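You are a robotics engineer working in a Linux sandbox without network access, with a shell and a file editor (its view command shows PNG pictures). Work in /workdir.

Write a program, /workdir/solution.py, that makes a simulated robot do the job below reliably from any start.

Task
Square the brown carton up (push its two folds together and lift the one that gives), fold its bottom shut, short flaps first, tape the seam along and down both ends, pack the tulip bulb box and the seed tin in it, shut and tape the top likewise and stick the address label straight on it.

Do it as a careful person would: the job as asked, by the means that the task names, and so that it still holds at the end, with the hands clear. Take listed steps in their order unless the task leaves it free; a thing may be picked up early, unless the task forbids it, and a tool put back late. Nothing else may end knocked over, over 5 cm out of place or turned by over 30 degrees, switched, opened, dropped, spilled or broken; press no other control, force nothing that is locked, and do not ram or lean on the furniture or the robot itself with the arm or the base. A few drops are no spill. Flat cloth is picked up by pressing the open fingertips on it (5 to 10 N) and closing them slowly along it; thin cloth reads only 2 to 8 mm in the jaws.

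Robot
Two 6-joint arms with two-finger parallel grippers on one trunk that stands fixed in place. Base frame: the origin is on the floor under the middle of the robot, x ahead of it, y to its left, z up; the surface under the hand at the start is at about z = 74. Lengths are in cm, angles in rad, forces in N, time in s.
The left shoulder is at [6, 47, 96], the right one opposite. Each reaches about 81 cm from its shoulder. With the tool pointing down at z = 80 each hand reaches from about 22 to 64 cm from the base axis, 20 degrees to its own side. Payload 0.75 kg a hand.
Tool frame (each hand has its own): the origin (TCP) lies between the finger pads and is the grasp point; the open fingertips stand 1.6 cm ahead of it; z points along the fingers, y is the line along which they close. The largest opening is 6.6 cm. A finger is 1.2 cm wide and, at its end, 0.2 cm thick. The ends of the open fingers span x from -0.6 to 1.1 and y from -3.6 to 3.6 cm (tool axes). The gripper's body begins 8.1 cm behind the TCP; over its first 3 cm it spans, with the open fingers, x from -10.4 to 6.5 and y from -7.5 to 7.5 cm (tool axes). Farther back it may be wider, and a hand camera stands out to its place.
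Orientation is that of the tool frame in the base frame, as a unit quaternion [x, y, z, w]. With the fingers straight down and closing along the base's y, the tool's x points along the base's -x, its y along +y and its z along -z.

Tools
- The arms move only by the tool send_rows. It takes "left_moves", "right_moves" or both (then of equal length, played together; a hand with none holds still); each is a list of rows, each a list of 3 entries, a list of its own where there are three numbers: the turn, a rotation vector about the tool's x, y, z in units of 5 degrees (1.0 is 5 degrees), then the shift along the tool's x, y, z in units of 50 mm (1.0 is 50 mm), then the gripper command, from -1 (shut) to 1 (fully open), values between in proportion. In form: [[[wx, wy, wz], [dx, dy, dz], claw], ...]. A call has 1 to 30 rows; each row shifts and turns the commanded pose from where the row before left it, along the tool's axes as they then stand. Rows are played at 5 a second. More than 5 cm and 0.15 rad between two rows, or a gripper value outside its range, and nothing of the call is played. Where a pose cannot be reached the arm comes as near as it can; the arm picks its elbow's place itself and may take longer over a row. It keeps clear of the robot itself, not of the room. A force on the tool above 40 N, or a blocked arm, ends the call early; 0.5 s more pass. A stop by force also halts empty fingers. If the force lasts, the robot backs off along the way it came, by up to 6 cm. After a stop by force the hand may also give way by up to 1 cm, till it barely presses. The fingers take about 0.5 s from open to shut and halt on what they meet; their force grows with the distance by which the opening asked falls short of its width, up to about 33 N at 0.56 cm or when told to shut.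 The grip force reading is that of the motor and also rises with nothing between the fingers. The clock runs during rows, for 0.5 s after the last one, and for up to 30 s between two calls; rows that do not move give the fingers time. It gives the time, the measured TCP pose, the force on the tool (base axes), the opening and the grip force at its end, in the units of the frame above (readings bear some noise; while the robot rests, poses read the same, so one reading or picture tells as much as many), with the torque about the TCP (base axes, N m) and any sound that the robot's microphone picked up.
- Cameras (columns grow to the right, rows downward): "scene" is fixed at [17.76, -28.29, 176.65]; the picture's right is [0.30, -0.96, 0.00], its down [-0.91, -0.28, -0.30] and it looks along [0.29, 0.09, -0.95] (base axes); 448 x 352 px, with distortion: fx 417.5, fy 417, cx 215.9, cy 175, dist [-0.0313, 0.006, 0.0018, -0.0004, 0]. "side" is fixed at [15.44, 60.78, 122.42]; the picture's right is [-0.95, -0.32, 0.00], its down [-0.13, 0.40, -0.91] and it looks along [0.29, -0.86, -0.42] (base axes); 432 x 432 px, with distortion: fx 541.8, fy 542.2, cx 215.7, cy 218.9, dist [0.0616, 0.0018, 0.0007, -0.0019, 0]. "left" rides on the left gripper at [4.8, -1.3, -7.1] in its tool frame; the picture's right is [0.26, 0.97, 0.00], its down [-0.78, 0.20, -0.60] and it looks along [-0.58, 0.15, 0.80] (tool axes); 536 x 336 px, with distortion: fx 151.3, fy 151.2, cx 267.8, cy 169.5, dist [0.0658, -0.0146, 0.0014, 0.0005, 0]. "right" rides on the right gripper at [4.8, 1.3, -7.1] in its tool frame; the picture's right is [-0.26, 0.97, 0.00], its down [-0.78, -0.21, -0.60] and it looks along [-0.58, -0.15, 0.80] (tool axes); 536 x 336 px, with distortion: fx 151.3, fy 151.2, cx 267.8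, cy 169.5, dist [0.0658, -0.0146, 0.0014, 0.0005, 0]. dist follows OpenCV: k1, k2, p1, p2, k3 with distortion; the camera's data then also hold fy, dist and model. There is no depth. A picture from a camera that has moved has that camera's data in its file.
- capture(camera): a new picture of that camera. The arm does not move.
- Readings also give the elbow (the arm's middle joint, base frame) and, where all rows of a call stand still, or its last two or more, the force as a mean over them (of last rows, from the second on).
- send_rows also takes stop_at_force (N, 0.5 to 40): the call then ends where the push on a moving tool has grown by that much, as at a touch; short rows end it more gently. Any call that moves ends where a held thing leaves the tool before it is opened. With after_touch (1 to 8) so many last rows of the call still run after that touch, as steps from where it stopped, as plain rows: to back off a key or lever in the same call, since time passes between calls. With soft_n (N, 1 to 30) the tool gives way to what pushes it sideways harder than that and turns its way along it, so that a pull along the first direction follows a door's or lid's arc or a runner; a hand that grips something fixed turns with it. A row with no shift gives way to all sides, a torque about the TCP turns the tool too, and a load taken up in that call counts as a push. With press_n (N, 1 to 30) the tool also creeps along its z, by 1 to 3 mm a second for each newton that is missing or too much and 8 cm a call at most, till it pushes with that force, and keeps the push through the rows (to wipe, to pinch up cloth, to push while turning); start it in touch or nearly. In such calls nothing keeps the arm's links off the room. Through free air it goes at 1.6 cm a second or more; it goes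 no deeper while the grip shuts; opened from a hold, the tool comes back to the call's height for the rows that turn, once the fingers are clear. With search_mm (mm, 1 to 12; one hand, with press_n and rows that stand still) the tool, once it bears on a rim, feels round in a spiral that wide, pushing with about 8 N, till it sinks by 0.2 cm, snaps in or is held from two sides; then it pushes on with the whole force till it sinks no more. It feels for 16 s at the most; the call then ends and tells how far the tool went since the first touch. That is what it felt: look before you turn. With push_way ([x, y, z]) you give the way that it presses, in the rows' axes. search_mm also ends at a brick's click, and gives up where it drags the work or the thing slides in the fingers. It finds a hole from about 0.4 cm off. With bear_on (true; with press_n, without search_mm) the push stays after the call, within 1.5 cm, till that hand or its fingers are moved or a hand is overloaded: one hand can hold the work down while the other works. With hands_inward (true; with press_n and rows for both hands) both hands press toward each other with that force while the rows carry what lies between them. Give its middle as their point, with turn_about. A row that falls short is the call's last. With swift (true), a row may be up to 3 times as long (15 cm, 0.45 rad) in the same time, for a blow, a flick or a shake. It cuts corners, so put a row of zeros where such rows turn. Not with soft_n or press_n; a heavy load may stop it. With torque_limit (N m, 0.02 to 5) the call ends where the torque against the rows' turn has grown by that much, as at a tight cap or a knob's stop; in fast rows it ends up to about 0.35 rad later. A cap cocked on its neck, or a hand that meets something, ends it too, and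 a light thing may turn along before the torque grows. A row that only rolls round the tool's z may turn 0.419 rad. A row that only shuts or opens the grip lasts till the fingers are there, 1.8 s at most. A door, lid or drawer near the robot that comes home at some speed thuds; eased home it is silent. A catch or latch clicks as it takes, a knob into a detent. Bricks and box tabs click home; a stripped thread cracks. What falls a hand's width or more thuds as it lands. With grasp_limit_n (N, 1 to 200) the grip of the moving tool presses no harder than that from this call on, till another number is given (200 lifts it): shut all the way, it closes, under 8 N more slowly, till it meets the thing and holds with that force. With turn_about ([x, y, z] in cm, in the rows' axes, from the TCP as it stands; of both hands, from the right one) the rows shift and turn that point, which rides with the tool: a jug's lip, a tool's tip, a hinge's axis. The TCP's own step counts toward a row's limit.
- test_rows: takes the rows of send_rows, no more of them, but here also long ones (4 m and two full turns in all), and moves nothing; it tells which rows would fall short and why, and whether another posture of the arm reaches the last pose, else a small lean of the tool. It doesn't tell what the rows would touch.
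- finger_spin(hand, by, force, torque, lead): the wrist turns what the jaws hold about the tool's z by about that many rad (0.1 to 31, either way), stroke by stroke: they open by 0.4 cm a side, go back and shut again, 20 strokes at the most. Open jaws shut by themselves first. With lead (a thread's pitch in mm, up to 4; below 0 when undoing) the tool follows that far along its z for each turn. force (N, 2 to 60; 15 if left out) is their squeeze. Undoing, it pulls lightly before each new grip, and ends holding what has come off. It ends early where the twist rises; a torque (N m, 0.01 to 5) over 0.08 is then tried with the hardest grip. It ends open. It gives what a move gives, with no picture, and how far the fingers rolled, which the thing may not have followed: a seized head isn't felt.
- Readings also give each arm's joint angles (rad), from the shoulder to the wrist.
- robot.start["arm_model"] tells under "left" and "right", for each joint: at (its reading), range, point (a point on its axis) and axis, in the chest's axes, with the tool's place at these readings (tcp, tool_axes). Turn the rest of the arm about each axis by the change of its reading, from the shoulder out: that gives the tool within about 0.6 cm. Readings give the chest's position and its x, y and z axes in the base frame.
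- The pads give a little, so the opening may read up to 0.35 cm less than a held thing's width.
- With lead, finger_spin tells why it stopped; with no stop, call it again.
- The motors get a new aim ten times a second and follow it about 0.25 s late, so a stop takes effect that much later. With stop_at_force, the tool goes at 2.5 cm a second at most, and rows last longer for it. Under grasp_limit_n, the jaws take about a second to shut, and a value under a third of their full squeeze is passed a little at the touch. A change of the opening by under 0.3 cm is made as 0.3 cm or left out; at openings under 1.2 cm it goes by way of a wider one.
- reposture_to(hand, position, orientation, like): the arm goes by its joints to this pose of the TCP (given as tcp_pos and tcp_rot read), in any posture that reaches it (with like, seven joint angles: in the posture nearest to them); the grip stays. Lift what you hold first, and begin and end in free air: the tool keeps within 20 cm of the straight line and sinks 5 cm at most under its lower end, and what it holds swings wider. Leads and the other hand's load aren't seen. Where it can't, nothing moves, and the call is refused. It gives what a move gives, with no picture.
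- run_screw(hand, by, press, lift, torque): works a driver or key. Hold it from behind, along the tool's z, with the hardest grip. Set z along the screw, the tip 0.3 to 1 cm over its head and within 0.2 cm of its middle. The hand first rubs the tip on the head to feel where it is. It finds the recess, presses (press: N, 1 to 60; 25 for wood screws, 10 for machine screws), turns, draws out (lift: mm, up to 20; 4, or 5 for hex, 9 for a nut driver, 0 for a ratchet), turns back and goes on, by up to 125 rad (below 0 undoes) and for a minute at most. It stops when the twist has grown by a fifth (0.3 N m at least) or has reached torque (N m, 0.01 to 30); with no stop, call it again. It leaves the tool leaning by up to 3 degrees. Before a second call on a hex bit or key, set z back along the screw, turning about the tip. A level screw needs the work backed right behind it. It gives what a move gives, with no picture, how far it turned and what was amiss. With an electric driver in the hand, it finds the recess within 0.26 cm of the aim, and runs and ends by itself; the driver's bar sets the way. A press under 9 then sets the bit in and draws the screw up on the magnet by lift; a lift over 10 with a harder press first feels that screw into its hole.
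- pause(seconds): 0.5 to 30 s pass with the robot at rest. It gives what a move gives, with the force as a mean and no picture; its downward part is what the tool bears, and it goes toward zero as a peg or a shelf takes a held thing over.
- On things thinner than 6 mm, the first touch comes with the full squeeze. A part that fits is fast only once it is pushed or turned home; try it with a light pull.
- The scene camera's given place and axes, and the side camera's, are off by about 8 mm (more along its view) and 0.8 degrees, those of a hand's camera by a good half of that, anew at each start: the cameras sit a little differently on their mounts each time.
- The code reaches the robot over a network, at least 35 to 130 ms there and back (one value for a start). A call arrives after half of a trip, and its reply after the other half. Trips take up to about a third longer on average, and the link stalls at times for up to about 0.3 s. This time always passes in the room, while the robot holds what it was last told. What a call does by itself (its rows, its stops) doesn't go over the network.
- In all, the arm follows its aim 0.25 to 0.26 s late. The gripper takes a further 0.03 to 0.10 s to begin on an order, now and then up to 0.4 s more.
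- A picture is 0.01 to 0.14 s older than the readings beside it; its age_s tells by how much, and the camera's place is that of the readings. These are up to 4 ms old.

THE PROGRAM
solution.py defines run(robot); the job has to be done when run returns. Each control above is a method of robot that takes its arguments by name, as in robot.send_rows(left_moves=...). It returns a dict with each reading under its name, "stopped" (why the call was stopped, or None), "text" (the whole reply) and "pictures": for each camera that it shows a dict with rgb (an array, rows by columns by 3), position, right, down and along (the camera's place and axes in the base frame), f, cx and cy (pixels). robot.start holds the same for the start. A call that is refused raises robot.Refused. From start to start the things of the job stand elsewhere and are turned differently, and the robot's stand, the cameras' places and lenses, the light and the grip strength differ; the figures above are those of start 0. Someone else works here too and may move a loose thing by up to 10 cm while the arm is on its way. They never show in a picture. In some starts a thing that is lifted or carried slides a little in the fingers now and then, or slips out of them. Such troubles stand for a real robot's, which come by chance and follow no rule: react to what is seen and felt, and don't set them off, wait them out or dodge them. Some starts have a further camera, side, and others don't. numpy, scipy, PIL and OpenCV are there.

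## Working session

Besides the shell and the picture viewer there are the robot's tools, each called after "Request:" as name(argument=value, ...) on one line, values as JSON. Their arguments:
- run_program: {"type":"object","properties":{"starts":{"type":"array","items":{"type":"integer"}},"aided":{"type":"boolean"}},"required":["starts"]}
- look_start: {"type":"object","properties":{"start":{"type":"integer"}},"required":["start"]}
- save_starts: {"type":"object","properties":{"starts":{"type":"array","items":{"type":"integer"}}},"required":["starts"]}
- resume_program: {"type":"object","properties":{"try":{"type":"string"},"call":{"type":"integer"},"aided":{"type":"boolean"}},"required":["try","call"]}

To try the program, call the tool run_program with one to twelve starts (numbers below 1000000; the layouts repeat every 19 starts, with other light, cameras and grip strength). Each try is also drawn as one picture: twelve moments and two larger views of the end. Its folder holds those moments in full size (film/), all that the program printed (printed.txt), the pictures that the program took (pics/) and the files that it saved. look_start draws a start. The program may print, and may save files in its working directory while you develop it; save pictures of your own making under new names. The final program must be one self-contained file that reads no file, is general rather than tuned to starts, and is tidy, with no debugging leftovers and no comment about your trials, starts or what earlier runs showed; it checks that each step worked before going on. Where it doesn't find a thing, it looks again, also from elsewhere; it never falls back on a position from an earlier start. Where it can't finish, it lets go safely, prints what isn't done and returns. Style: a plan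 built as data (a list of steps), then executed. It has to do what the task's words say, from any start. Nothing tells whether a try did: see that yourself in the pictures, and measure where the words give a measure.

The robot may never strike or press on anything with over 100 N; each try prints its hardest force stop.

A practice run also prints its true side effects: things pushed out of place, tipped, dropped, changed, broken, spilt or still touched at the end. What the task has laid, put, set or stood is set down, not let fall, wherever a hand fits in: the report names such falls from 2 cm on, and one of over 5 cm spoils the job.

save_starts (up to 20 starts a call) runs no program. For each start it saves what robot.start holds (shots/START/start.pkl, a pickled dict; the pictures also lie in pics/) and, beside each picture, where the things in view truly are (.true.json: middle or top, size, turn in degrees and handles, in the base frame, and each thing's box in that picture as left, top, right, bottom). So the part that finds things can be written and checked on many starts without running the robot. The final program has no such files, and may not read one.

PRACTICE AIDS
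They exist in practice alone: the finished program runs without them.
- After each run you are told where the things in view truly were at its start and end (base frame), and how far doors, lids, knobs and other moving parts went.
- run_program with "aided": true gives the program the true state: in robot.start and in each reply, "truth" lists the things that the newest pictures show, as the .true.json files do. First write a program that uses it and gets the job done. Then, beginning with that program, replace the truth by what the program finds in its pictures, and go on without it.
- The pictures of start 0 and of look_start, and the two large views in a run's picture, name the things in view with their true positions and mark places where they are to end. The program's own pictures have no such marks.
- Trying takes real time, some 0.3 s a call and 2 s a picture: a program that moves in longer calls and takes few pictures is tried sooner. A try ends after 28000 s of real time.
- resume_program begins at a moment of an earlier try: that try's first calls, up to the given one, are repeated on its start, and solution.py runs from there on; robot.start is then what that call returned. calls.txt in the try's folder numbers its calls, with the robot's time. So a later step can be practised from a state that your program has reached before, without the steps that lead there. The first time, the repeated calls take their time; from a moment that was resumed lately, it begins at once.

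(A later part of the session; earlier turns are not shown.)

```bash
cd /workdir && cat src/30_camera.py dev.py mk.py
```

```text
# ---------------------------------------------------------------- pictures and calibration

CELL = 0.25  # cell size of top views
PARK = {"left": vec(-0.35, -0.85, 2.25, 0, 1.55, -0.35), "right": vec(-0.8, -0.75, 2.15, 0, 1.55, -0.8)}
SURVEY = {  # joint angles that show each hand camera the table in many ways
    "left": [(-1.0, 0.35, 1.6, 0.6, 0.7, -1.85), (-0.78, 0.35, 1.4, -0.1, 1.2, -0.85),
             (-1.0, 0.7, 1.05, -0.8, 0.6, -0.7), (-0.9, 0.25, 1.6, -0.05, 1.0, 0.2),
             (-0.45, 0.05, 1.95, -0.85, 1.05, 0.9), (-1.1, 0.45, 1.25, 0.05, 1.3, 1.4),
             (-0.76, 0.3, 1.5, -0.1, 1.15, 2.1), (-0.8, 0.4, 1.35, -0.75, 0.7, 2.6)],
    "right": [(0.15, -0.24, 2.17, 0.0, 1.17, -1.9), (0.8, -0.05, 1.95, -0.1, 1.05, -1.2),
              (0.5, 0.05, 2.05, 0.85, 0.9, -0.1), (0.65, -0.05, 2.1, -0.45, 0.9, 0.5),
              (-0.05, -0.2, 2.3, 1.25, 1.4, 0.85), (-0.3, -0.2, 2.25, 1.05, 1.0, 1.4),
              (0.9, 0.5, 1.1, -0.2, 1.4, 1.65), (0.7, 0.1, 1.6, 0.0, 1.35, 2.3)]}


class Picture:
    """A picture with its camera's place."""

    def __init__(self, data):
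        self.rgb = np.asarray(data["rgb"])
        self.log = np.log(self.rgb.astype(np.float32) + 12)
        self.p = vec(*data["position"])
        self.R = frame(vec(*data["along"]), vec(*data["right"]))
        self.K = np.array([[data["f"], 0, data["cx"]], [0, data.get("fy", data["f"]), data["cy"]], [0, 0, 1]])
        self.dist = vec(*data.get("dist", [0] * 5))

    def nudge(self, by):
        self.p, self.R = self.p + by[:3], rot(by[3:]) @ self.R

    def pixel(self, points):
        local = (np.asarray(points) - self.p) @ self.R
        x, y = np.moveaxis(local[..., :2] / np.maximum(local[..., 2:], 1e-3), -1, 0)
        k1, k2, p1, p2, k3 = self.dist
        r = np.minimum(x * x + y * y, 4.5)
        gain = 1 + r * (k1 + r * (k2 + r * k3))
        bent = [x * gain + 2 * p1 * x * y + p2 * (r + 2 * x * x), y * gain + p1 * (r + 2 * y * y) + 2 * p2 * x * y]
        return np.stack(bent, -1) * np.diag(self.K)[:2] + self.K[:2, 2]

    def ray(self, pixels):
        pixels = np.asarray(pixels, float)
        flat = cv2.undistortPoints(pixels.reshape(-1, 1, 2), self.K, self.dist).reshape(pixels.shape)
        return np.concatenate([flat, np.ones_like(flat[..., :1])], -1) @ self.R.T

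    def ground(self, pixels, z):
        """Where the rays through these pixels meet height z."""
        ray = self.ray(pixels)
        return self.p + ray * (z - self.p[2]) / ray[..., 2:]

    def sample(self, image, points):
        """The image's values at a two-dimensional array of points."""
        where = np.clip(self.pixel(points), -9, 2000).astype(np.float32)
        return cv2.remap(image, where[..., 0], where[..., 1], cv2.INTER_LINEAR)


def floor_grid(z=TABLE):
    x, y = np.meshgrid(np.arange(85, 10, -CELL), np.arange(50, -85, -CELL), indexing="ij")
    return np.stack([x, y, np.full_like(x, z)], -1)


def morph(mask, operation, radius):
    size = 2 * int(radius) + 1
    disk = cv2.getStructuringElement(cv2.MORPH_ELLIPSE, (size, size))
    return cv2.morphologyEx(mask.astype(np.uint8), operation, disk) > 0


def largest(mask):
    labels, count = ndimage.label(mask)
    return labels == 1 + np.argmax(np.bincount(labels.ravel())[1:]) if count else mask


def blur(image, sigma):
    return cv2.GaussianBlur(image.astype(np.float32), (0, 0), sigma)


def is_green(log):
    return (log[..., 1] - log[..., 0] > 0.13) & (log[..., 1] - log[..., 2] > 0.05)


def is_brown(log):
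    warmth = log[..., 0] - log[..., 1]
    return (warmth > 0.08) & (warmth < 0.45) & (log[..., 1] - log[..., 2] > 0.2)


def table_map(scene):
    """Points on the table and the flat carton, and which of them are that."""
    points = floor_grid()
    log = scene.sample(scene.log, points)
    card = morph(largest(morph(is_brown(log), cv2.MORPH_OPEN, 4)), cv2.MORPH_CLOSE, 8)
    wood = largest(morph(is_green(log), cv2.MORPH_CLOSE, 2))
    points[..., 2] += blur(morph(card, cv2.MORPH_DILATE, 1), 2)
    return points, morph(morph(wood | card, cv2.MORPH_CLOSE, 3), cv2.MORPH_ERODE, 4)


def drift(points, camera):
    """How what is seen at points of a level plane drifts as the camera shifts and turns."""
    ray = points - camera
    move = np.concatenate([np.broadcast_to(np.eye(3), (len(ray), 3, 3)), np.cross(np.eye(3), ray[:, None])], 1)
    return move[..., :2] - ray[:, None, :2] * move[..., 2:] / ray[:, None, 2:]


def mismatch(scene, picture, flat, points, usable, scale):
    """Normal equations, in both cameras' poses, of the difference between their top views."""
    ray = points - picture.p
    near = norm(ray, axis=-1)
    seen = (usable & (picture.sample(flat, points) > 0.9) & (-ray[..., 2] > 0.33 * near)).astype(np.float32)
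    if seen.sum() * CELL**2 < 300:
        return None
    crop = ndimage.find_objects(seen.astype(int))[0]
    points, seen, shrink = points[crop], seen[crop], max(1, int(scale / CELL / 1.2))

    def small(image):
        size = (image.shape[1] // shrink, image.shape[0] // shrink)
        return cv2.resize(image.astype(np.float32), size, interpolation=cv2.INTER_AREA)

    weight, cells = small(seen), small(points)
    cell, inside = abs(cells[0, 0, 0] - cells[1, 0, 0]), weight > 0.9

    def features(source):
        log = small(source.sample(source.log, points) * seen[..., None])
        hue, light, wide = (blur(layer, k * scale / cell) / np.maximum(blur(weight, k * scale / cell), 1e-3) for
                            layer, k in ((log[..., 0] - log[..., 1], 1), (log.mean(-1), 1), (log.mean(-1), 3)))
        return np.stack([hue, light - wide], -1)

    ours, theirs = features(picture), features(scene)
    slope = -np.stack(np.gradient((ours + theirs) / 2, axis=(0, 1)), -1)[inside] / cell
    ours, theirs, cells = ours[inside], theirs[inside], cells[inside].astype(float)
    error = ours - theirs * np.clip((ours.std(0) + 0.01) / (theirs.std(0) + 0.01), 0.7, 1.4)
    error -= np.median(error, 0)
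    J = np.einsum("nfk,npk->nfp", slope, np.concatenate([drift(cells, picture.p), -drift(cells, scene.p)], 1))
    noise = np.maximum(1.5 * np.median(np.abs(error), 0), 0.008) + 0.25 * scale * norm(slope, axis=-1)
    trust = np.minimum(1, 30 / small(near[crop])[inside])[:, None] * cell / max(scale, 0.5)
    weighted = (J * (trust**2 / 30 / (noise**2 + 0.25 * error**2))[..., None]).reshape(-1, 12)
    return weighted.T @ J.reshape(-1, 12), weighted.T @ error.ravel(), np.corrcoef(ours[:, 0], theirs[:, 0])[0, 1]


def register(scene, picture, points, usable):
    """Move a hand picture's camera till its top view matches the scene's; give the fit's weights."""
    soft = blur(picture.log, 0.7)
    flat = morph(morph(is_green(soft) | is_brown(soft), cv2.MORPH_CLOSE, 2), cv2.MORPH_ERODE, 1).astype(np.float32)
    given, prior = Pose(picture.p, picture.R), np.diag(vec(1.5, 1.5, 1.5, 0.1, 0.1, 0.1) ** -2)
    for scale in (2.5, 1.2, 0.6, 0.3):
        for gain in (1.5, 1.5, 1.5, 1, 1):
            found = mismatch(scene, picture, flat, points, usable, scale)
            if found is None:
                return None
            H, slope, likeness = found
            moved = np.r_[picture.p - given.p, rotvec(picture.R @ given.R.T)]
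            picture.nudge(gain * np.linalg.solve(H[:6, :6] + prior, slope[:6] - prior @ moved))
    return H if likeness > 0.8 else None


class Eyes:
    """Takes pictures and knows where the cameras truly are."""

    def __init__(self, rig):
        self.rig = rig
        self.scene_error = np.zeros(6)
        self.mounts = {}
        for hand, arm in rig.arms.items():
            picture, tool = Picture(rig.robot.start["pictures"][hand]), forward(hand, arm.q)
            self.mounts[hand] = Pose(tool.R.T @ (picture.p - tool.p), tool.R.T @ picture.R)

    def capture(self, camera):
        return Picture(self.rig.robot.capture(camera=camera)["pictures"][camera])

    def joints(self, hand, picture):
        """The joint readings that go with a hand picture."""
        R = picture.R @ self.mounts[hand].R.T
        return inverse(hand, Pose(picture.p - R @ self.mounts[hand].p, R), self.rig.arms[hand].q)

    def camera(self, arm, q):
        tool, mount = arm.true(q), self.mounts[arm.hand]
        R = tool.R @ mount.R
        return Pose(tool.p + tool.R @ mount.p + R @ arm.mount[:3], R @ rot(arm.mount[3:]))

    def look(self, camera="scene"):
        picture = self.capture(camera)
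        if camera == "scene":
            picture.nudge(self.scene_error)
        else:
            picture.p, picture.R = self.camera(self.rig.arms[camera], self.joints(camera, picture))
        return picture

    def survey(self, hand):
        """Find the hand camera's place, as the scene camera has it, in many postures."""
        scene, shots = self.capture("scene"), []
        for q in SURVEY[hand]:
            self.rig.swing(**{hand: vec(*q)})
            self.rig.stay(hand, rows=2)
            picture = self.capture(hand)
            shots.append((picture, self.joints(hand, picture)))
        self.rig.swing(**{hand: PARK[hand]})
        points, usable = table_map(scene)
        fits = [(picture, q, register(scene, picture, points, usable)) for picture, q in shots]
        return [(hand, q, Pose(picture.p, picture.R), H) for picture, q, H in fits if H is not None]

    def calibrate(self, views):
        """Fit the joints' offsets and the cameras' errors to surveyed views; give each view's misfit."""
        spread = np.r_[0.5, 0.5, 0.8, rad([0.5] * 3), np.tile(
            np.r_[rad([1.2, 0.4, 0.4, 3, 2, 2]), [0.15] * 3, 0.35, 0.35, 0.6, rad([0.35] * 3)], 2)]
        slack = np.diag(vec(0.1, 0.1, 0.1, 0.002, 0.002, 0.002) ** 2)
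        terms = [(np.linalg.solve(H[:6, :6], H[:6, 6:]),
                  np.linalg.cholesky(np.linalg.inv(np.linalg.inv(H[:6, :6]) + slack)).T) for *_, H in views]

        def errors(x):
            self.scene_error, *parts = np.split(x * spread, [6, 12, 15, 21, 27, 30])
            for i, arm in enumerate(self.rig.arms.values()):
                arm.offset, arm.base, arm.mount = parts[3 * i:3 * i + 3]
            found = []
            for (hand, q, seen, _), (coupling, weight) in zip(views, terms):
                model = self.camera(self.rig.arms[hand], q)
                error = np.r_[model.p - seen.p, rotvec(model.R @ seen.R.T)]
                found.append(weight @ (error + coupling @ self.scene_error))
            return np.array(found)

        x, trust = np.zeros(len(spread)), np.ones((len(views), 1))
        for _ in range(4):
            x = least_squares(lambda v: np.r_[(trust * errors(v)).ravel(), v], x, method="lm", xtol=1e-3).x
            misfit = (errors(x) ** 2).sum(1)
            trust = (1 + misfit[:, None] / 20) ** -0.5
        return misfit
# ---------------- development harness (not part of the final program)
import warnings; warnings.simplefilter("ignore")
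import os,pickle,base64,zlib,time,traceback
np.set_printoptions(suppress=True,precision=2,linewidth=200)
MOCK=bool(os.environ.get('MOCK'))
class Proxy:
    def __init__(s,robot,n=0): s.r=robot; s.n=n; s.start=robot.start; s.Refused=robot.Refused; s.truth={}; s.all={}; s.t=0; s.log=[]; s.note(robot.start)
    def note(s,r):
        if isinstance(r.get('truth'),list) and r['truth']: s.truth={t['name']:t for t in r['truth']}; s.all.update(s.truth)
        if 'left_tcp_pos' in r: s.last=r; s.t=r.get('t',0)
    def __getattr__(s,k):
        if k.startswith('__') or k=='r': raise AttributeError(k)
        def f(**kw):
            s.n+=1; r=getattr(s.r,k)(**kw); s.note(r)
            ex=[l[:260] for l in r.get('text','').split('\n') if l.strip() and not l.startswith(('t:','left_','right_','left joints','right joints','chest ','truth','picture'))] if k!='capture' else []
            if ex: print('  [',s.n,ex,']')
            return r
        return f
    def __getstate__(s): return {'n':s.n,'all':s.all,'last':{k:v for k,v in s.last.items() if k!='pictures'}}
def ck(job,name):
    if MOCK: return
    pickle.dump(job,open(f'ck_{name}.pkl','wb')) if False else open(f'ck_{name}.bin','wb').write(zlib.compress(dumps(job)))
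    print(f'== {name} call {job.rig.robot.n} t {job.rig.robot.t}')
class _P(pickle.Pickler):
    def persistent_id(s,o):
        if isinstance(o,type) and globals().get(o.__name__) is o and o.__module__==__name__: return o.__name__
class _U(pickle.Unpickler):
    def persistent_load(s,n): return globals()[n]
def dumps(o):
    import io; f=io.BytesIO(); _P(f).dump(o); return f.getvalue()
def restore(robot):
    import io; job=_U(io.BytesIO(zlib.decompress(base64.b64decode(SAVED)))).load(); old=job.rig.robot.__dict__
    if MOCK: robot.load(old['last'],old['all'],{h:a.sent for h,a in job.rig.arms.items()})
    job.rig.robot=Proxy(robot,old['n']); job.rig.robot.all={**old['all'],**job.rig.robot.all}; job.rig.robot.last=old['last']; return job
def show(job,*hands,tag=''):
    for h in hands:
        a=job.rig.arms[h]; p,t=a.pose,a.target
        print(f' {tag}{h[0]} tip',tip_of(t).round(1),'err',(tip_of(p)-tip_of(t)).round(2),deg(rotvec(p.R@t.R.T)).round(1),'F',a.force.round(0),'w',a.width)
def tbox(T):
    T={k[13:]:v for k,v in T.items() if k.startswith('brown carton')}
    ax=lambda **S:unit(sum(s*vec(*T[n.replace('_',' ')]['axis']) for n,s in S.items() if n.replace('_',' ') in T))
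    a=ax(left_wall=-1,right_wall=-1,back_wall=-1)
    e=ax(front_bottom_flap=-1,back_bottom_flap=1,front_top_flap=1,back_top_flap=-1)
    u=ax(left_bottom_flap=1,right_bottom_flap=-1,left_top_flap=-1,right_top_flap=1)
    c=np.mean([vec(*T[n]['centre'])+d for n,d in (('left wall',10.68*e),('right wall',-10.68*e),('back wall',-7.68*u),('',7.68*u)) if n in T],0)
    e=unit(e-a*(a@e)); return c,np.column_stack([e,a,np.cross(e,a)]),deg(np.arccos(e@u))
def state(job,*cams,tag=''):
    r=job.rig.robot; T={}
    for c in cams or ('scene','side'): r.truth={}; r.capture(camera=c); T.update(r.truth)
    r.truth=T
    s=' '.join(f"{n[13:].replace(' wall','W').replace(' bottom flap','B').replace(' top flap','T')}={t['now']:.0f}" for n,t in sorted(T.items()) if "now" in t and (abs(t["now"])>2.5 or "wall" in n) and n[13:] not in ("back wall","right wall"))
    try: c,R,th=tbox(T); s+=f" c={c.round(1)} yaw={azimuth(R[:,0]):.0f} ez={R[2,0]:.2f} a={R[:,1].round(2)}"
    except Exception: pass
    print('   ',tag,s); return T
class Job: pass
def boot(robot):
    job=Job(); job.rig=rig=Rig(Proxy(robot)); job.eyes=eyes=Eyes(rig); rig.swing(**PARK); rig.robot.capture(camera='scene')
    V=eyes.survey('left')+eyes.survey('right')
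    if not MOCK: eyes.calibrate(V)
    rig.robot.capture(camera='scene'); ck(job,'cal'); return job
def gun_true(job,cam='right'):
    r=job.rig.robot; r.capture(camera=cam); g=r.all['red tape gun']; P=job.rig.right.pose; v=P.R[:,1]; h=vec(*g['handles'][0])
    if MOCK: return Pose(vec(0,0,1.3),turn(Y,-90+20))
    d=vec(*g['centre'])-h; u=unit(d-v*(v@d)); G=np.column_stack([u,v,np.cross(u,v)]); rel=Pose(P.R.T@(h-P.p),P.R.T@G)
    print('  gun in hand',rel.p.round(2),'beta',deg(np.arctan2(-rel.R[2,2],rel.R[2,0])).round(1),'dv',(v@d).round(2),'tilt',g['tilt']); return rel
def gun_at(roller,t,phi):
    u=-np.cos(rad(phi))*Z+np.sin(rad(phi))*t; v=-np.sin(rad(phi))*Z-np.cos(rad(phi))*t
    return Pose(roller-23.45*u+3.27*v,np.column_stack([u,v,np.cross(u,v)]))
def holding(g,rel): R=g.R@rel.R.T; return Pose(g.p-R@rel.p,R)
def safe(f):
    def run(robot):
        try: f(robot)
        except Exception as e:
            if MOCK: raise
            print('FAIL',repr(e)[:200],[l.lineno for l in traceback.extract_tb(e.__traceback__)][1:3],traceback.extract_tb(e.__traceback__)[1].line[:70])
    return run
def cage(H,e,th,R,pitch=65,sink=0):
    n=np.sin(rad(pitch))*e-np.cos(rad(pitch))*Z
    F=H+(15.35*np.cos(rad(th))+0.15)*e; F[2]=TABLE+0.35+15.35*np.sin(rad(th))-sink
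    su=6.6*(np.sin(rad(pitch))+np.cos(rad(pitch))/np.tan(rad(max(th,pitch))))
    return tip(F-su*e+3.3*n,R)

def carton(job,*cams):
    state(job,*(cams or ('scene',))); T=job.rig.robot.all
    th=rad(T['brown carton left wall']['now']); w=T['brown carton']; yaw=w['yaw']; c=vec(*w['centre']); u=heading(yaw+90); u*=np.sign(u@(vec(*T['brown carton inside']['top'])-c))
    c=c+7.68*(np.cos(th)*heading(yaw)+np.sin(th)*u); print('   box',c.round(1),yaw,deg(th).round()); return (vec(38,-14,86.55),-65) if MOCK else (c,yaw)

def gun_pose(job,cam='right'):
    """True pose of the gun (handle middle), from the truth and the tool's closing axis."""
    r=job.rig.robot; r.capture(camera=cam); g=r.all['red tape gun']; P=job.rig.right.pose; h=vec(*g['handles'][0]); d=vec(*g['centre'])-h
    if MOCK: b=rad(-46); uu=vec(-np.sin(b),0,np.cos(b)); return Pose(vec(0,0.3,0),np.column_stack([uu,Y,np.cross(uu,Y)]))
    w=unit(np.cross(d,P.R[:,1])); u=turn(w,-deg(np.arctan2(1.8,9.35)))@unit(d); G=np.column_stack([u,np.cross(w,u),w]); return Pose(P.R.T@(h-P.p),P.R.T@G)
ROLLER=vec(23.45,-3.27,0)
def gshow(job,rel,top,e,tag=''):
    arm=job.rig.right; A=np.column_stack([e,np.cross(Z,e),Z]); now=gun_pose(job)
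    f=lambda P,rel:A.T@(P.p+P.R@(rel.p+rel.R@ROLLER)-top)-1.25*Z
    G=A.T@arm.pose.R@now.R
    print(f'  {tag} roller aim',f(arm.target,rel).round(1),'joints',f(arm.pose,rel).round(1),'true',f(arm.pose,now).round(1),'lean',deg(np.arctan2(G[0,0],-G[2,0])).round(),'w',G[:,2].round(2),'F',(A.T@arm.force).round(),'wd',arm.width); return now
# mk.py EXP [RUN CKNAME] : build solution.py from src/*.py + dev.py + EXP; dry-run it
import sys,glob,base64,subprocess,os
s=''.join(open(f).read() for f in sorted(glob.glob('src/[0-8]*.py')))+open('dev.py').read(); a=sys.argv[2:]
if len(a)==2:
    d=glob.glob(f'runs/{int(a[0]):03d}_*' if a[0].isdigit() else f'runs/{a[0]}')[0]
    s+=f"SAVED={base64.b64encode(open(f'{d}/ck_{a[1]}.bin','rb').read())!r}\n"
    print(os.path.basename(d),[l for l in open(d+'/printed.txt') if l.startswith(f'== {a[1]} ')][-1:])
open('solution.py','w').write(s+open(sys.argv[1]).read())
os.environ['EXP']=sys.argv[1]; subprocess.run(['python3','mock2.py',a[0] if len(a)==1 else '0'])
```

```bash
cd /workdir && for f in e_square.py e_stand.py e_spread2.py e_close.py; do echo "#### $f"; cat $f; done; echo '### 033'; sed -n '/^SAVED/,$p' runs/033_start4/solution.py | tail -n +2
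```

```text
#### e_square.py
@safe
def run(robot):
    job=restore(robot); rig=job.rig; r=rig.robot; T=r.all
    P=rig.left.target; yaw=azimuth(P.R[:,2]); e=heading(yaw); L=tip_of(P)+0.3*e; L[2]=TABLE; H=L+21.38*e; RR=aim(yaw+180,65,90)
    l=lambda d,z,p=30:tip(L+d*e+z*Z,aim(yaw,p,0))
    rig.move(left=[shifted(P,-1.5*e+1*Z),shifted(P,-2*e+12*Z)],push={'left':0*e}); rig.left.grip=1
    rig.fly(left=[l(0,12),l(-2,1)]); rig.move(left=l(-1.5,3)); 
    rig.move(left=l(-1,0.9),right=shifted(cage(H,e,24,RR),2.2*e),step=1.5,push={'left':-3*Z}); show(job,'left')
    rig.move(left=l(0,0.9),right=cage(H,e,26,RR),step=1.5); show(job,'left'); state(job,'scene')
    for th0,th1,P in ((30,55,2),(60,100,1.5)):
        A=np.arange(th0,th1+1,5)
        rig.move(left=[l(0-0.5*x/100,0.9) for x in A],right=[cage(H,e,x,RR,sink=0.8) for x in A],step=1,push={'left':0.8*P*e-3*Z,'right':-P*e}); show(job,*HANDS); state(job,'scene')
    s=8
    rig.move(left=l(-0.5+s,1.4),right=cage(H+s*e,e,100,RR,sink=0.8),step=1,push={'left':1.5*e}); H=H+s*e; show(job,*HANDS); state(job,'scene')
    rig.stay('right',rows=2,push={'right':-2*e-6*Z}); show(job,'right')
    rig.move(left=[l(2,2.5),l(-4,12),l(-8,20)],push={'left':0*e},step=2); state(job,'scene')
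    for A in (np.arange(105,116,5),np.arange(120,136,5)):
        rig.move(right=[cage(H,e,x,RR,sink=0.8) for x in A],step=1,hold=2); show(job,'right'); state(job,'scene')
    rig.move(right=[cage(H,e,x,RR,sink=0.5) for x in np.arange(130,99,-5)],step=1,push={'right':0*e}); state(job,'scene')
    P=rig.right.target; rig.move(right=shifted(P,-8*P.R[:,2])); state(job,'scene'); rig.swing(**PARK); state(job); ck(job,'tube')
#### e_stand.py
@safe
def run(robot):
    job=restore(robot); rig=job.rig; r=rig.robot; T=r.all
    c=vec(36.4,-17.3,81.8); th=83; yaw=-94; e=heading(yaw); a=heading(yaw+90)
    hinge=c+7.68*np.cos(rad(th))*e+7.68*np.sin(rad(th))*Z-5.15*a
    def g(d,p,z=0): R=aim(yaw+90,p,-90); return tip(hinge+d*R[:,2]+z*Z,R)
    C=vec(38,-14,0); Y2=-65; a2=heading(Y2+90); f=lambda z,p=87:tip(C+7.68*a2+z*Z,aim(Y2+90,p,-90))
    rig.right.grip=1
    rig.fly(right=[g(-10,25,6),g(-9.5,20,-2),g(-1.2,13),g(-1.2,13,10),f(101),f(93)])
    rig.move(right=g(-9.5,20,-2)); rig.settle('right')
    rig.move(right=[g(-5,15,-0.5),g(-1.2,13)],step=1.5); show(job,'right')
    rig.jaws(rows=6,limit=15,right=-1); state(job,'scene')
    rig.move(right=[g(-1.2,13,8),g(0,40,12),f(101,70),f(96)],push={'right':0.9*Z}); rig.settle('right'); show(job,'right'); state(job)
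    rig.move(right=f(92.7),step=0.7,hold=1,push={'right':0*Z}); show(job,'right')
    rig.jaws(right=0); rig.move(right=f(103)); rig.swing(**PARK); c,yaw=carton(job); ck(job,'stand')
    e=heading(yaw); a=heading(yaw+90); rig.left.grip=rig.right.grip=-1
    def sh(s,phi,rr,out=0,up=0):
        return tip(c+4.75*Z-2.5*a+s*(10.68+out-rr*np.sin(rad(phi))+0.4*np.cos(rad(phi)))*e+(rr*np.cos(rad(phi))+0.4*np.sin(rad(phi))+up)*Z,aim(yaw+90+90*s,68,90*s))
    both=lambda *A,**k:dict(left=[sh(-1,*x) for x in A],right=[sh(1,*x) for x in A])
    rig.fly(**both((0,6,3,8),(0,6,2),(135,3.5))); rig.move(**both((0,6,2))); rig.settle(*HANDS)
    rig.move(step=1,**both(*[(p,np.interp(p,(0,90,135),(6,4.5,3.5))) for p in (0,15,30,45)])); show(job,*HANDS); state(job,'scene')
    rig.move(step=1,**both(*[(p,np.interp(p,(0,90,135),(6,4.5,3.5))) for p in (60,75,90)])); show(job,*HANDS); state(job,'scene')
    rig.move(step=1,hold=1,**both(*[(p,np.interp(p,(0,90,135),(6,4.5,3.5))) for p in (105,120,135,145)])); show(job,*HANDS); state(job,'scene')
    rig.move(**both((90,3.5,0,3),(90,3.5,2,12))); c,yaw=carton(job); ck(job,'short')
#### e_spread2.py
S=lambda x:np.sin(rad(x)); Cs=lambda x:np.cos(rad(x))
def arc(phi,rr,off): return rr*S(phi)-off*Cs(phi), rr*Cs(phi)+off*S(phi)
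@safe
def run(robot):
    job=restore(robot); rig=job.rig; r=rig.robot
    c=vec(38.2,-13.35,86.6); yaw=-63; e=heading(yaw); a=heading(yaw+90); top=c+5.15*Z
    def P(s,phi,off=0.4,up=0):
        x,z=arc(phi,np.interp(phi,(30,75,135,160),(6.3,4.0,3.5,3.3)),off); R=aim(yaw+90+90*s-(25 if s<0 else 0),np.interp(phi,(45,100),(20,25)) if s<0 else np.interp(phi,(110,150),(60,78)),90*s)
        return tip(c+s*(10.68-x)*e+(0.5*s)*a+(4.75+z+up)*Z,R)
    V=lambda z,roll=-90,s=0:tip(top-2.7*a+s*e+z*Z,aim(yaw+180,90,roll))
    rig.left.grip=rig.right.grip=-1
    rig.fly(left=[P(-1,45,1,8),P(-1,100)],right=[P(1,45,1,10),P(1,150),V(9,90,5),V(9,0,5),V(9,-90,5),V(-2)]); rig.move(left=P(-1,45,1,1),right=P(1,45,1,1)); rig.settle(*HANDS,within=0.25)
    rig.move(step=1,left=[P(-1,min(p,100)) for p in range(60,151,15)],right=[P(1,p) for p in range(60,151,15)],hold=15,push={'left':-4*Z})
    rig.move(left=P(-1,80),push={'left':-2*Z}); rig.move(right=[P(1,120),P(1,90,1.5),P(1,70,2,1),V(9,90,5),V(9,0,5),V(9,-90,5),V(5),V(2)],swing=0.14); rig.settle('right'); state(job,'scene')
    rig.move(right=V(-0.6),step=1); rig.settle('right')
    rig.jaws(right=3.6/3.3-1); last=rig.right.width
    for w in np.arange(3.92,6.6,0.32):
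        rig.jaws(right=w/3.3-1,rows=1); print(rig.right.width,end='; ')
        if rig.right.width-last<0.17: break
        last=rig.right.width
    w=rig.right.width; rig.jaws(right=(w-0.35)/3.3-1,rows=1); rig.jaws(right=(w+0.08)/3.3-1,rows=1)
    rig.move(right=V(-2.2),step=0.5,hold=1,push={'right':-3*Z}); show(job,'right')
    rig.move(left=[P(-1,80,1.2),shifted(P(-1,80,1.7),-8*e)],push={'left':0*Z}); state(job,'scene'); ck(job,'spread')
    def lg(phi,off=0.5,up=0):
        x,z=arc(phi,np.interp(phi,(30,90),(6.2,4.8)),off); return tip(top-5.2*e+(7.68-x)*a+(z+up)*Z,aim(yaw-27,26,0))
    rig.move(left=[shifted(lg(0,2.5,0),-12*e),shifted(lg(0,2.5),-3*e),lg(0,2)]); rig.settle('left'); rig.move(left=lg(0))
    for p in (20,45,70,90):
        rig.move(left=lg(p),step=0.7,push={'left':4.5*(-Cs(p)*a-S(p)*Z)}); show(job,'left'); state(job,'scene')
    rig.stay('left',rows=2,push={'left':-9*Z}); ck(job,'farheld')
    rig.jaws(right=-0.5,rows=2); Q=rig.right.target; rig.move(right=[shifted(Q,2*Z),shifted(Q,5*Z-0.5*a),shifted(Q,14*Z+8*e)],step=1.5,push={'right':0*Z}); show(job,'left')
    if not MOCK: c,yaw=carton(job); e=heading(yaw); a=heading(yaw+90); top=c+5.15*Z
    ck(job,'far')
    def nr(phi,off=0.4,up=0):
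        x,z=arc(phi,np.interp(phi,(10,90),(6.5,4.5)),off); return tip(top+2*e-(7.68-x-3.3)*a+(z+up)*Z,aim(yaw+180,55,0))
    rig.right.grip=1; rig.fly(right=[shifted(nr(0,2),10*Z+2*e),nr(0,2),nr(90)]); rig.move(right=nr(0,2)); rig.settle('right'); rig.move(right=nr(0))
    L=rig.left.target
    for p in (20,45,70,90):
        rig.move(left=L,right=nr(p),step=0.7,push={'left':-12*Z-2.5*Cs(p)*a,'right':4*(Cs(p)*a-S(p)*Z)}); state(job,'scene')
    show(job,*HANDS); ck(job,'both')
#### e_close.py
S=lambda x:np.sin(rad(x)); Cs=lambda x:np.cos(rad(x))
def arc(phi,rr,off): return rr*S(phi)-off*Cs(phi), rr*Cs(phi)+off*S(phi)
def finger(p,R,side,w=6.6): return tip(p-side*(w/2+0.1)*R[:,1],R)
@safe
def run(robot):
    job=restore(robot); rig=job.rig; r=rig.robot
    c=vec(38.1,-13.4,86.6); yaw=-62; e=heading(yaw); a=heading(yaw+90); top=c+5.15*Z
    RL=aim(yaw-27,26,-13); print(RL[:,1]@a,RL[2,1])
    def lg(phi,off=0.5,up=0):
        x,z=arc(phi,np.interp(phi,(30,90),(6.2,5.5)),off); return finger(top-5.2*e+(7.68-x)*a+(z+up)*Z,RL,-1)
    rig.move(left=[shifted(lg(0,2.5,0),-12*e),shifted(lg(0,2.5),-3*e),lg(0,2)],grip={'left':1}); rig.settle('left'); rig.move(left=lg(0))
    for p in (20,45,70,90):
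        rig.move(left=lg(p),step=0.7,push={'left':4.5*(-Cs(p)*a-S(p)*Z)}); show(job,'left')
    rig.stay('left',rows=2,push={'left':-7*Z}); state(job,'scene','left')
    rig.jaws(right=-0.5,rows=2); Q=rig.right.target; rig.move(right=[shifted(Q,2*Z),shifted(Q,5*Z-0.5*a),shifted(Q,14*Z+8*e)],step=1.5,push={'right':0*Z}); show(job,'left')
    if not MOCK: c,yaw=carton(job); e=heading(yaw); a=heading(yaw+90); top=c+5.15*Z
    ck(job,'far')
    def nr(phi,off=0.4,up=0):
        x,z=arc(phi,np.interp(phi,(10,90),(6.5,4.5)),off); return tip(top+0*e-(7.68-x-3.3)*a+(z+up)*Z,aim(yaw+180,55,0))
    rig.right.grip=1; rig.fly(right=[shifted(nr(0,2),10*Z+2*e),nr(0,2),nr(90)]); rig.move(right=nr(0,2)); rig.settle('right'); rig.move(right=nr(0))
    L=rig.left.target
    for p in (20,45,70,90):
        rig.move(left=L,right=nr(p),step=0.7,push={'left':-7*Z-4*Cs(p)*a,'right':4*(Cs(p)*a-S(p)*Z)}); state(job,'scene')
    rig.stay('right',rows=2,push={'right':-9*Z}); show(job,*HANDS); ck(job,'both')
    if not MOCK: c,yaw=carton(job); e=heading(yaw); a=heading(yaw+90); top=c+5.15*Z
    H=lambda z:tip(top-6*e+z*Z,aim(yaw-25,26,0))
    rig.stay('left',rows=2,push={'left':0*Z}); rig.move(left=[shifted(L,3*Z),H(2.5)]); rig.settle('left'); rig.move(left=H(0.4),step=1); rig.stay('left',rows=3,push={'left':-10*Z}); state(job,'scene')
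    Q=rig.right.target; rig.move(right=[shifted(Q,2*Z),shifted(Q,12*Z+8*e)],step=1.5,push={'right':0*Z}); show(job,'left'); state(job,'scene','right'); ck(job,'held')
### 033
@safe
def run(robot):
    job=restore(robot); rig=job.rig; r=rig.robot; T=r.all; rig.left.grip=rig.right.grip=-1
    t=T['brown carton left wall']; yaw=azimuth(vec(*t['axis']))+90; e=heading(yaw); L=vec(*t['centre'][:2],TABLE)-7.7*e; F=L+36.6*e; H=L+21.38*e
    l=lambda d,z,p=66:tip(L+d*e+z*Z,aim(yaw,p,-90)); rr=lambda d,z,p=92:tip(F+(d+.3+(p-80)*0.015)*e+z*Z,aim(yaw+180,p,90))
    rig.fly(left=[l(-1.2,12),l(-1.5,0),l(8,0,50)],right=[rr(1.2,12),rr(1.2,0),cage(H+8*e,e,135,aim(yaw+180,65,90))])
    rig.move(left=l(-0.8,3),right=rr(1.2,3)); rig.settle(*HANDS)
    rig.move(left=l(-0.8,1.2),right=rr(1.2,1.2),step=.4)
    rig.touch('left',l(-0.8,-1.5),7); rig.stay('left',rows=2,push={'left':-10*Z}); rig.touch('right',rr(1.2,-1.5),7)
    zl=rig.left.target.p[2]-l(0,0).p[2]; zr=rig.right.pose.p[2]-rr(0,0).p[2]
    if MOCK: zl=zr=0
    d=(tip_of(rig.left.target)-L)@e+0.3; L=L+d*e; F=F+d*e; H=H+d*e
    rig.move(right=rr(-0.3,zr+.1),step=0.3)
    rig.stay(*HANDS,rows=6,push={'left':11*e-10*Z,'right':-13*e})
    rig.move(right=rr(-0.3,1.8),step=0.4); show(job,*HANDS); ck(job,'lift')
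    def th(tag):
        r.capture(camera='scene'); v=r.all['brown carton left wall']['now']; print(tag,v,rig.right.force.round(),end='; '); return v>4
    for p in range(88,59,-4):
        rig.move(right=rr(-0.3,1.8,p),swing=0.02)
        if th(p): return
    rig.move(right=rr(-0.3,1.8,92),swing=0.02)
    if th('back'): return
    for p in (70,74,78,62,58):
        rig.move(left=l(-0.3,zl,p),swing=0.02)
        if th(('L',p)): return
```

```bash
cd /workdir && for f in e_tape0.py e_tape2.py e_tape3.py e_label0.py e.py mock2.py sv.py fv.py; do echo "#### $f"; cat $f; done
```

```text
#### e_tape0.py
@safe
def run(robot):
    job=restore(robot); rig=job.rig; r=rig.robot; T=r.all
    c=vec(37.6,-13.6,86.6); yaw=-61; e=heading(yaw); a=heading(yaw+90); top=c+5.33*Z
    g=T['red tape gun']; h=vec(*g['handles'][0]); G=turn(Z,g['yaw']); u,v,_=G.T
    P=Pose(h+1.0*Z+1.0*u,aim(g['yaw'],90))
    rig.move(right=shifted(rig.right.target,8*Z+10*e)); rig.fly(right=[shifted(P,20*Z),P]); rig.move(right=shifted(P,3*Z)); rig.settle('right'); rig.move(right=P,step=1.5); rig.jaws(right=-1,rows=5,limit=200); show(job,'right'); gun_true(job)
    rig.right.push=2*Z
    rig.move(right=[Pose(P.p+14*Z+2*u,aim(g['yaw'],70)),Pose(P.p+25*Z+8*u,aim(g['yaw'],35)),Pose(P.p+32*Z+10*u,aim(g['yaw']+15,8))],step=2.5,push={'right':4*Z}); rel=gun_true(job)
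    if MOCK: b=rad(-40); uu=vec(-np.sin(b),0,np.cos(b)); rel=Pose(vec(0,0.3,0),np.column_stack([uu,Y,np.cross(uu,Y)]))
    H=lambda s,z,phi:holding(gun_at(top+s*e+(z+1.25)*Z,e,phi),rel)
    rig.move(right=[H(22,4,-30),H(6,4,-40)],step=2.5)
    if not MOCK: rel=gun_true(job)
    rig.move(right=H(0,2.5,-40),step=2); rig.settle('right'); state(job,'scene','side'); ck(job,'above')
    rig.move(right=H(0,0,-40),step=0.7); rig.stay('right',rows=3,push={'right':-3*Z}); show(job,'right')
    for s in (5,10):
        rig.move(right=H(s,0,-40),step=0.7); show(job,'right'); state(job,'scene','side')
    gun_true(job); ck(job,'end')
    W=lambda k:(10.85+1.25*np.sin(rad(k)),1.25*np.cos(rad(k))-1.25)
    rig.move(right=[H(*W(k),-40-k*0.4) for k in (0,30,60,90)],step=0.7,push={'right':2*Z-2*e}); show(job,'right'); state(job,'scene','side')
    rig.move(right=H(12.1,-6,-76),step=0.7); show(job,'right'); state(job,'scene','side'); ck(job,'down')
    rig.move(right=H(12.3,-6,-40),step=1.5); show(job,'right'); state(job,'scene','side')
    rig.move(right=H(18,-4,-40),step=1,push={'right':4*Z}); show(job,'right'); state(job,'scene','side','right'); print([n for n in r.all if 'carton' not in n])
#### e_tape2.py
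@safe
def run(robot):
    job=restore(robot); rig=job.rig; r=rig.robot; arm=rig.right
    c=vec(37.6,-13.6,86.6); yaw=-61; e=heading(yaw); a=heading(yaw+90); top=c+5.33*Z
    rel=gun_pose(job); arm.lever=rel.p+rel.R@ROLLER; arm.load=(3.0,rel.p+rel.R@vec(10,1.5,0)); arm.push=0*Z; arm.trim=np.zeros(6)
    H=lambda s,z,phi:holding(gun_at(top+s*e+(z+1.25)*Z,e,phi),rel)
    A=[];B=[]
    for k in ((4,4,-40),(16,5,-20),(18,3,-70),(10,4,-5),(18,-4,-60),(16,5,-40),(8,5,-60),(0,3,-40)):
        rig.move(right=H(*k),hold=1); q=arm.goal; R=forward('right',q).R; J=jacobian('right',q); cols=[np.r_[Z,skew(R@rel.p)@Z],np.r_[0,0,0,skew(R@rel.R[:,0])@Z],np.r_[0,0,0,skew(R@rel.R[:,1])@Z]]
        A.append(np.column_stack([J.T@w/100/STIFFNESS for w in cols])); B.append(q-arm.q); print(deg(B[-1]).round(1),end=' ')
    if not MOCK:
        x=np.linalg.lstsq(np.vstack(A),np.concatenate(B),rcond=None)[0]; W=3+x[0]; m=(vec(30,4.5)+x[1:])/W; print('\nweight',W,m,'res',deg(np.concatenate(B)-np.vstack(A)@x).reshape(-1,6).std(0)); arm.load=(W,rel.p+rel.R@vec(*m,0))
    rig.move(right=H(0,2,-40)); rel=gshow(job,rel,top,e,'free')
    rig.move(right=H(0,0,-40),step=0.7,push={'right':-3*Z}); gshow(job,rel,top,e,'press')
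    for s in (5,9.5):
        rig.move(right=H(s,0,-40),step=0.7,push={'right':-3*Z+0.5*e}); gshow(job,rel,top,e)
    ck(job,'end')
    rig.move(right=H(11.5,0,-55),step=0.7,push={'right':-3*Z}); gshow(job,rel,top,e)
    rig.move(right=H(12.1,-1.5,-70),step=1,push={'right':-1*Z-1*e}); gshow(job,rel,top,e)
    for z,F in ((-2,4),(-4,4),(-6,4),(-8,4)):
        rig.move(right=H(12.1,z,-75),step=0.7,push={'right':-F*e}); gshow(job,rel,top,e)
    state(job,'side'); ck(job,'down')
    for phi in (-50,-42,-35):
        rig.move(right=H(12.1,-8,phi),step=1.5); gshow(job,rel,top,e)
    rig.move(right=H(20,-8,-35),step=1,push={'right':0*Z}); gshow(job,rel,top,e); state(job,'side'); ck(job,'cut')
#### e_tape3.py
@safe
def run(robot):
    job=restore(robot); rig=job.rig; r=rig.robot; arm=rig.right
    c=vec(38,-13.2,86.6); yaw=-59; e=heading(yaw); a=heading(yaw+90); top=c+5.33*Z
    rel=gun_pose(job); arm.lever=rel.p+rel.R@ROLLER
    H=lambda s,z,phi:holding(gun_at(top+s*e+(z+1.25)*Z,e,phi),rel)
    L=lambda z:tip(top-3*e+5.7*a+z*Z,aim(yaw-42,35,0))
    rig.move(left=[shifted(rig.left.target,4*Z),L(4),L(2)],push={'left':0*Z},grip={'left':-1}); rig.settle('left'); rig.move(left=L(0.3),step=1); rig.stay('left',rows=3,push={'left':-12*Z}); state(job,'side')
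    rig.move(right=[H(20,4,-30),H(5,5,-10),H(-10,5,5),H(-16,3,8),H(-16,-6.5,8)]); rel=gshow(job,rel,top,e,'free'); state(job,'scene')
    rig.move(right=H(-13,-6.5,8),step=1); rel=gshow(job,rel,top,e,'near'); ck(job,'wall')
    for z,F in ((-6.5,2),(-6.5,3),(-4.5,3),(-2.5,3)):
        rig.move(right=H(-12.1,z,8),step=0.7,push={'right':F*e},hold=1); gshow(job,rel,top,e)
    state(job,'scene')
    rig.move(right=H(-12.1,-0.5,8),step=0.7,push={'right':2*e}); gshow(job,rel,top,e)
    rig.move(right=H(-11,0.3,5),step=0.7,push={'right':1*e}); gshow(job,rel,top,e)
    for s in (-9.5,-5,0,4):
        rig.move(right=H(s,0,5),step=0.7,push={'right':-3*Z}); gshow(job,rel,top,e)
    state(job,'scene','side')
    for phi in (35,43,50):
        rig.move(right=H(4,0,phi),step=1.5); gshow(job,rel,top,e)
    rig.move(right=[H(5,4,40),H(22,6,-20)],step=2,push={'right':0*Z}); rig.move(left=[L(5),shifted(L(10),15*Y)],push={'left':0*Z}); state(job,'scene','side','left'); ck(job,'taped')
#### e_label0.py
@safe
def run(robot):
    job=restore(robot); rig=job.rig; r=rig.robot; T=r.all
    rig.move(right=shifted(rig.right.target,-8*Y))
    G=lambda p,yaw,z:Pose(vec(p[0],p[1],z),aim(yaw,90))
    for k in range(3):
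        t=T['tulip bulb box']; y0=wrap(t['yaw']+40,180)-40
        rig.left.grip=1; rig.fly(left=[G(t['centre'],y0,92),G(t['centre'],y0,80.5),G((44,33.5),0,81)]); rig.move(left=G(t['centre'],y0,85)); rig.settle('left'); rig.move(left=G(t['centre'],y0,80.5),step=1.5); rig.jaws(left=-1,rows=6,limit=15); show(job,'left'); print(r.last['left_finger_force'])
        try: rig.move(left=[G(t['centre'],y0,82),G((44,33.5),0,82)]); rig.settle('left'); show(job,'left'); rig.move(left=G((44,33.5),0,80.5),step=1); ok=True
        except Stopped: ok=False; show(job,'left')
        rig.jaws(left=1); rig.move(left=shifted(rig.left.target,10*Z)); r.capture(camera='left'); print(T['tulip bulb box']['centre'])
        if ok: break
    l=T['address label']; az=l['yaw']+90; d=heading(az); p=vec(*l['centre'])-5.7*d
    L=lambda b,z=0,pitch=12:tip(p+b*d+z*Z,aim(az-20,pitch,-90))
    rig.left.grip=0; rig.fly(left=[L(-3,12,30),L(-3),L(2),L(-12,12)]); rig.move(left=L(-3)); rig.settle('left'); r.capture(camera='left')
    rig.move(left=L(1.8),step=1); rig.settle('left'); r.capture(camera='left'); ck(job,'at')
    rig.jaws(left=-1,rows=5,limit=200); show(job,'left'); r.capture(camera='left'); print(T['address label'])
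    for b,z in ((0,1),(-4,2),(-8,6),(-8,14)):
        rig.move(left=L(b,z),step=1); show(job,'left'); r.capture(camera='left'); print({k:v for k,v in T['address label'].items() if k not in('name','box')})
    r.capture(camera='side'); ck(job,'label')
#### e.py
@safe
def run(robot):
    job=restore(robot); rig=job.rig; r=rig.robot; T=r.all
    c=vec(38.2,-12.8,86.6); yaw=-58; e=heading(yaw); a=heading(yaw+90); top=c+5.33*Z
    L=lambda s,z,pitch:tip(top+s*e+3.6*a+z*Z,aim(yaw-22,pitch,-90))
    def lab(cam='side'):
        r.capture(camera=cam); l=T['address label']; d=vec(*l['centre'])-top; print('   label',vec(d@e,d@a,d[2]).round(1),l['yaw'],l['tilt'],l['foot_top_z'])
    rig.move(left=[shifted(rig.left.target,7*Z),L(-7,9,15)]); rig.settle('left'); lab()
    rig.move(left=L(-7,3,20),step=1); lab()
    rig.move(left=L(-7,0.4,26),step=0.7); rig.stay('left',rows=2,push={'left':-2*Z}); show(job,'left'); lab(); ck(job,'laid')
    rig.jaws(left=-0.6,rows=3); lab()
    rig.move(left=L(-10,0.5,26),step=0.5,push={'left':0*Z}); lab()
    rig.move(left=L(-16,3,26),step=1); lab(); ck(job,'off')
    Q=lambda s,z:tip(top+s*e+3.6*a+z*Z,aim(yaw-22,50,0))
    rig.move(left=[L(-16,9,26),Q(-2,5),Q(0,2)],grip={'left':0.2})
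    for s in (0,-4,-8):
        rig.move(left=[Q(s,2),Q(s,0.2)],step=1); rig.stay('left',rows=2,push={'left':-6*Z}); rig.move(left=Q(s,2),push={'left':0*Z}); lab()
    rig.move(left=[Q(-8,8),Q(-22,8)]); lab('scene')
#### mock2.py
import sys,pickle,json,numpy as np,runpy,os,io,contextlib,traceback
os.environ['MOCK']='1'
ns=runpy.run_path('solution.py'); globals().update({k:ns[k] for k in 'Pose rot rad deg inverse room JOINT_SIGN HANDS Rotation forward vec norm'.split()})
from scipy.spatial import cKDTree
def blk(x,y,z): return np.stack(np.meshgrid(*[np.linspace(a,b,int((b-a)/1.2)+2) for a,b in (x,y,z)]),-1).reshape(-1,3)
BODY=np.vstack([blk((-2,2),(-7.5,7.5),(-11.1,-8.1)),blk((-10.4,-2),(-2.5,2.5),(-13,-8.1)),blk((2,6.5),(-2,2),(-10,-7.1)),blk((-2,3),(-3,3),(-22,-11))])
def cloud(h,q,w):
    P,J=ns['chain'](h,q); f=np.array([[x*(0.6+0.22*d),y*(w/2+k*(0.2+0.2*d)),1.6-d] for d in range(10) for x in (-1,0,1) for y in (-1,1) for k in (0,1)])
    arm=[p+d for p in np.linspace(J[2][0],J[4][0],12) for d in 2.5*np.vstack([np.eye(3),-np.eye(3)])]
    return np.vstack([np.vstack([BODY,f])@P.R.T+P.p,arm])
class M:
    class Refused(Exception): pass
    def __init__(s,a):
        s.start=pickle.load(open(f'shots/{a}/start.pkl','rb')); s.start['truth']=json.load(open(f'shots/{a}/pics/000_scene.true.json'))['things']
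        s.load(s.start,{t['name']:t for t in s.start['truth']}); s.n=0; s.near={}; s.m=9; s.rows=0
    def load(s,last,truth,sent=None):
        s.l=dict(last); s.l.pop('pictures',0); s.l.pop('truth',0); s.l.update(stopped=None,text=''); s.truth=list(truth.values()); s.start['truth']=s.truth
        s.q={h:np.delete(s.l[h+'_joint angles'],2)*JOINT_SIGN[h] for h in HANDS}; s.p=sent or {h:forward(h,s.q[h]) for h in HANDS}
    def send_rows(s,**k):
        for i in range(max(len(k.get(h+'_moves',[])) for h in HANDS)):
          for h in HANDS:
            for w,d,g in k.get(h+'_moves',[])[i:i+1]:
                assert norm(d)<=1.0001 and norm(w)*rad(5)<=0.1501 and abs(g)<=1,(w,d,g)
                p,R=s.p[h]; s.p[h]=Pose(p+R@np.array(d)*5,R@rot(np.array(w)*rad(5))); s.q[h]=inverse(h,s.p[h],s.q[h]); s.m=min(s.m,room(s.q[h])); s.rows+=1
                s.l[h+'_gripper_width']=3.3*(g+1)
            s.l[h+'_joint angles']=list(np.insert(s.q[h]*JOINT_SIGN[h],2,0))
          if norm(s.p['left'].p-s.p['right'].p)<32:
            A,B=[cloud(h,s.q[h],s.l[h+'_gripper_width']) for h in HANDS]; D,I=cKDTree(A).query(B); d=D.min(); j=D.argmin()
            if d<1.3 and os.environ.get('V'): print(d.round(1),(s.p['left'].R.T@(A[I[j]]-s.p['left'].p)).round(1),(s.p['right'].R.T@(B[j]-s.p['right'].p)).round(1),'NEAR')
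            if d<2.5:
                ln=[f.lineno for f in traceback.extract_stack() if f.filename=='solution.py' and f.lineno>N0][-1:]; s.near[str(ln and ln[0]-N0)]=round(min(d,s.near.get(str(ln and ln[0]-N0),9)),1)
        for h in HANDS: s.l[h+'_joint angles']=list(np.insert(s.q[h]*JOINT_SIGN[h],2,0))
        s.n+=1; return dict(s.l)
    def reposture_to(s,hand,position,orientation,like):
        s.p[hand]=Pose(np.array(position),Rotation.from_quat(orientation).as_matrix()); s.q[hand]=np.delete(like,2)*JOINT_SIGN[hand]; return s.send_rows()
    def capture(s,camera): return {'pictures':s.start['pictures'],'truth':s.truth}
    def pause(s,seconds): return dict(s.l)
N0=len(open('solution.py').read().split('\n'))-len(open(os.environ.get('EXP','e.py')).read().split('\n'))
m=M(sys.argv[1]); o=io.StringIO()
try:
    with contextlib.redirect_stdout(o): ns['run'](m)
    print('mock ok, calls',m.n,'rows',m.rows,'min room',round(m.m,3),'hands near (e.py line: cm)',{k:float(v) for k,v in m.near.items()})
except Exception as e:
    print(o.getvalue()[-300:]); print(''.join(traceback.format_exception(e)[2:])[-700:])
if os.environ.get('V'): print(o.getvalue())
#### sv.py
# sv.py RUN cols scale [filter regex] [first:last] -> v/a.png
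import sys,glob,re
from tools_m import *
r=glob.glob(f'runs/{int(sys.argv[1]):03d}_*')[0]
F=[f for f in sorted(glob.glob(r+'/pics/*.png')) if '/000_' not in f and re.search(sys.argv[4] if len(sys.argv)>4 else '',f.split('/')[-1])]
if len(sys.argv)>5: F=eval('F['+sys.argv[5]+']')
print(len(F)); montage(F,'v/a.png',int(sys.argv[2]),float(sys.argv[3]))
#### fv.py
# fv.py RUN slice [x0 y0 x1 y1] [scale] : film frames -> v/a.png
import sys,glob
from PIL import Image,ImageDraw
r=glob.glob(f'runs/{int(sys.argv[1]):03d}_*')[0]; F=eval('sorted(glob.glob(r+"/film/*.png"))['+sys.argv[2]+']')
b=tuple(map(int,sys.argv[3:7])) if len(sys.argv)>6 else (150,60,520,330); k=float(sys.argv[7]) if len(sys.argv)>7 else 1
w,h=int((b[2]-b[0])*k),int((b[3]-b[1])*k); n=min(4,len(F)); im=Image.new('RGB',(w*n,h*((len(F)+n-1)//n)))
for i,f in enumerate(F):
    t=Image.open(f).crop(b).resize((w,h),Image.LANCZOS); ImageDraw.Draw(t).text((2,2),f.split('/')[-1],fill='yellow'); im.paste(t,(w*(i%n),h*(i//n)))
im.save('v/a.png')
```

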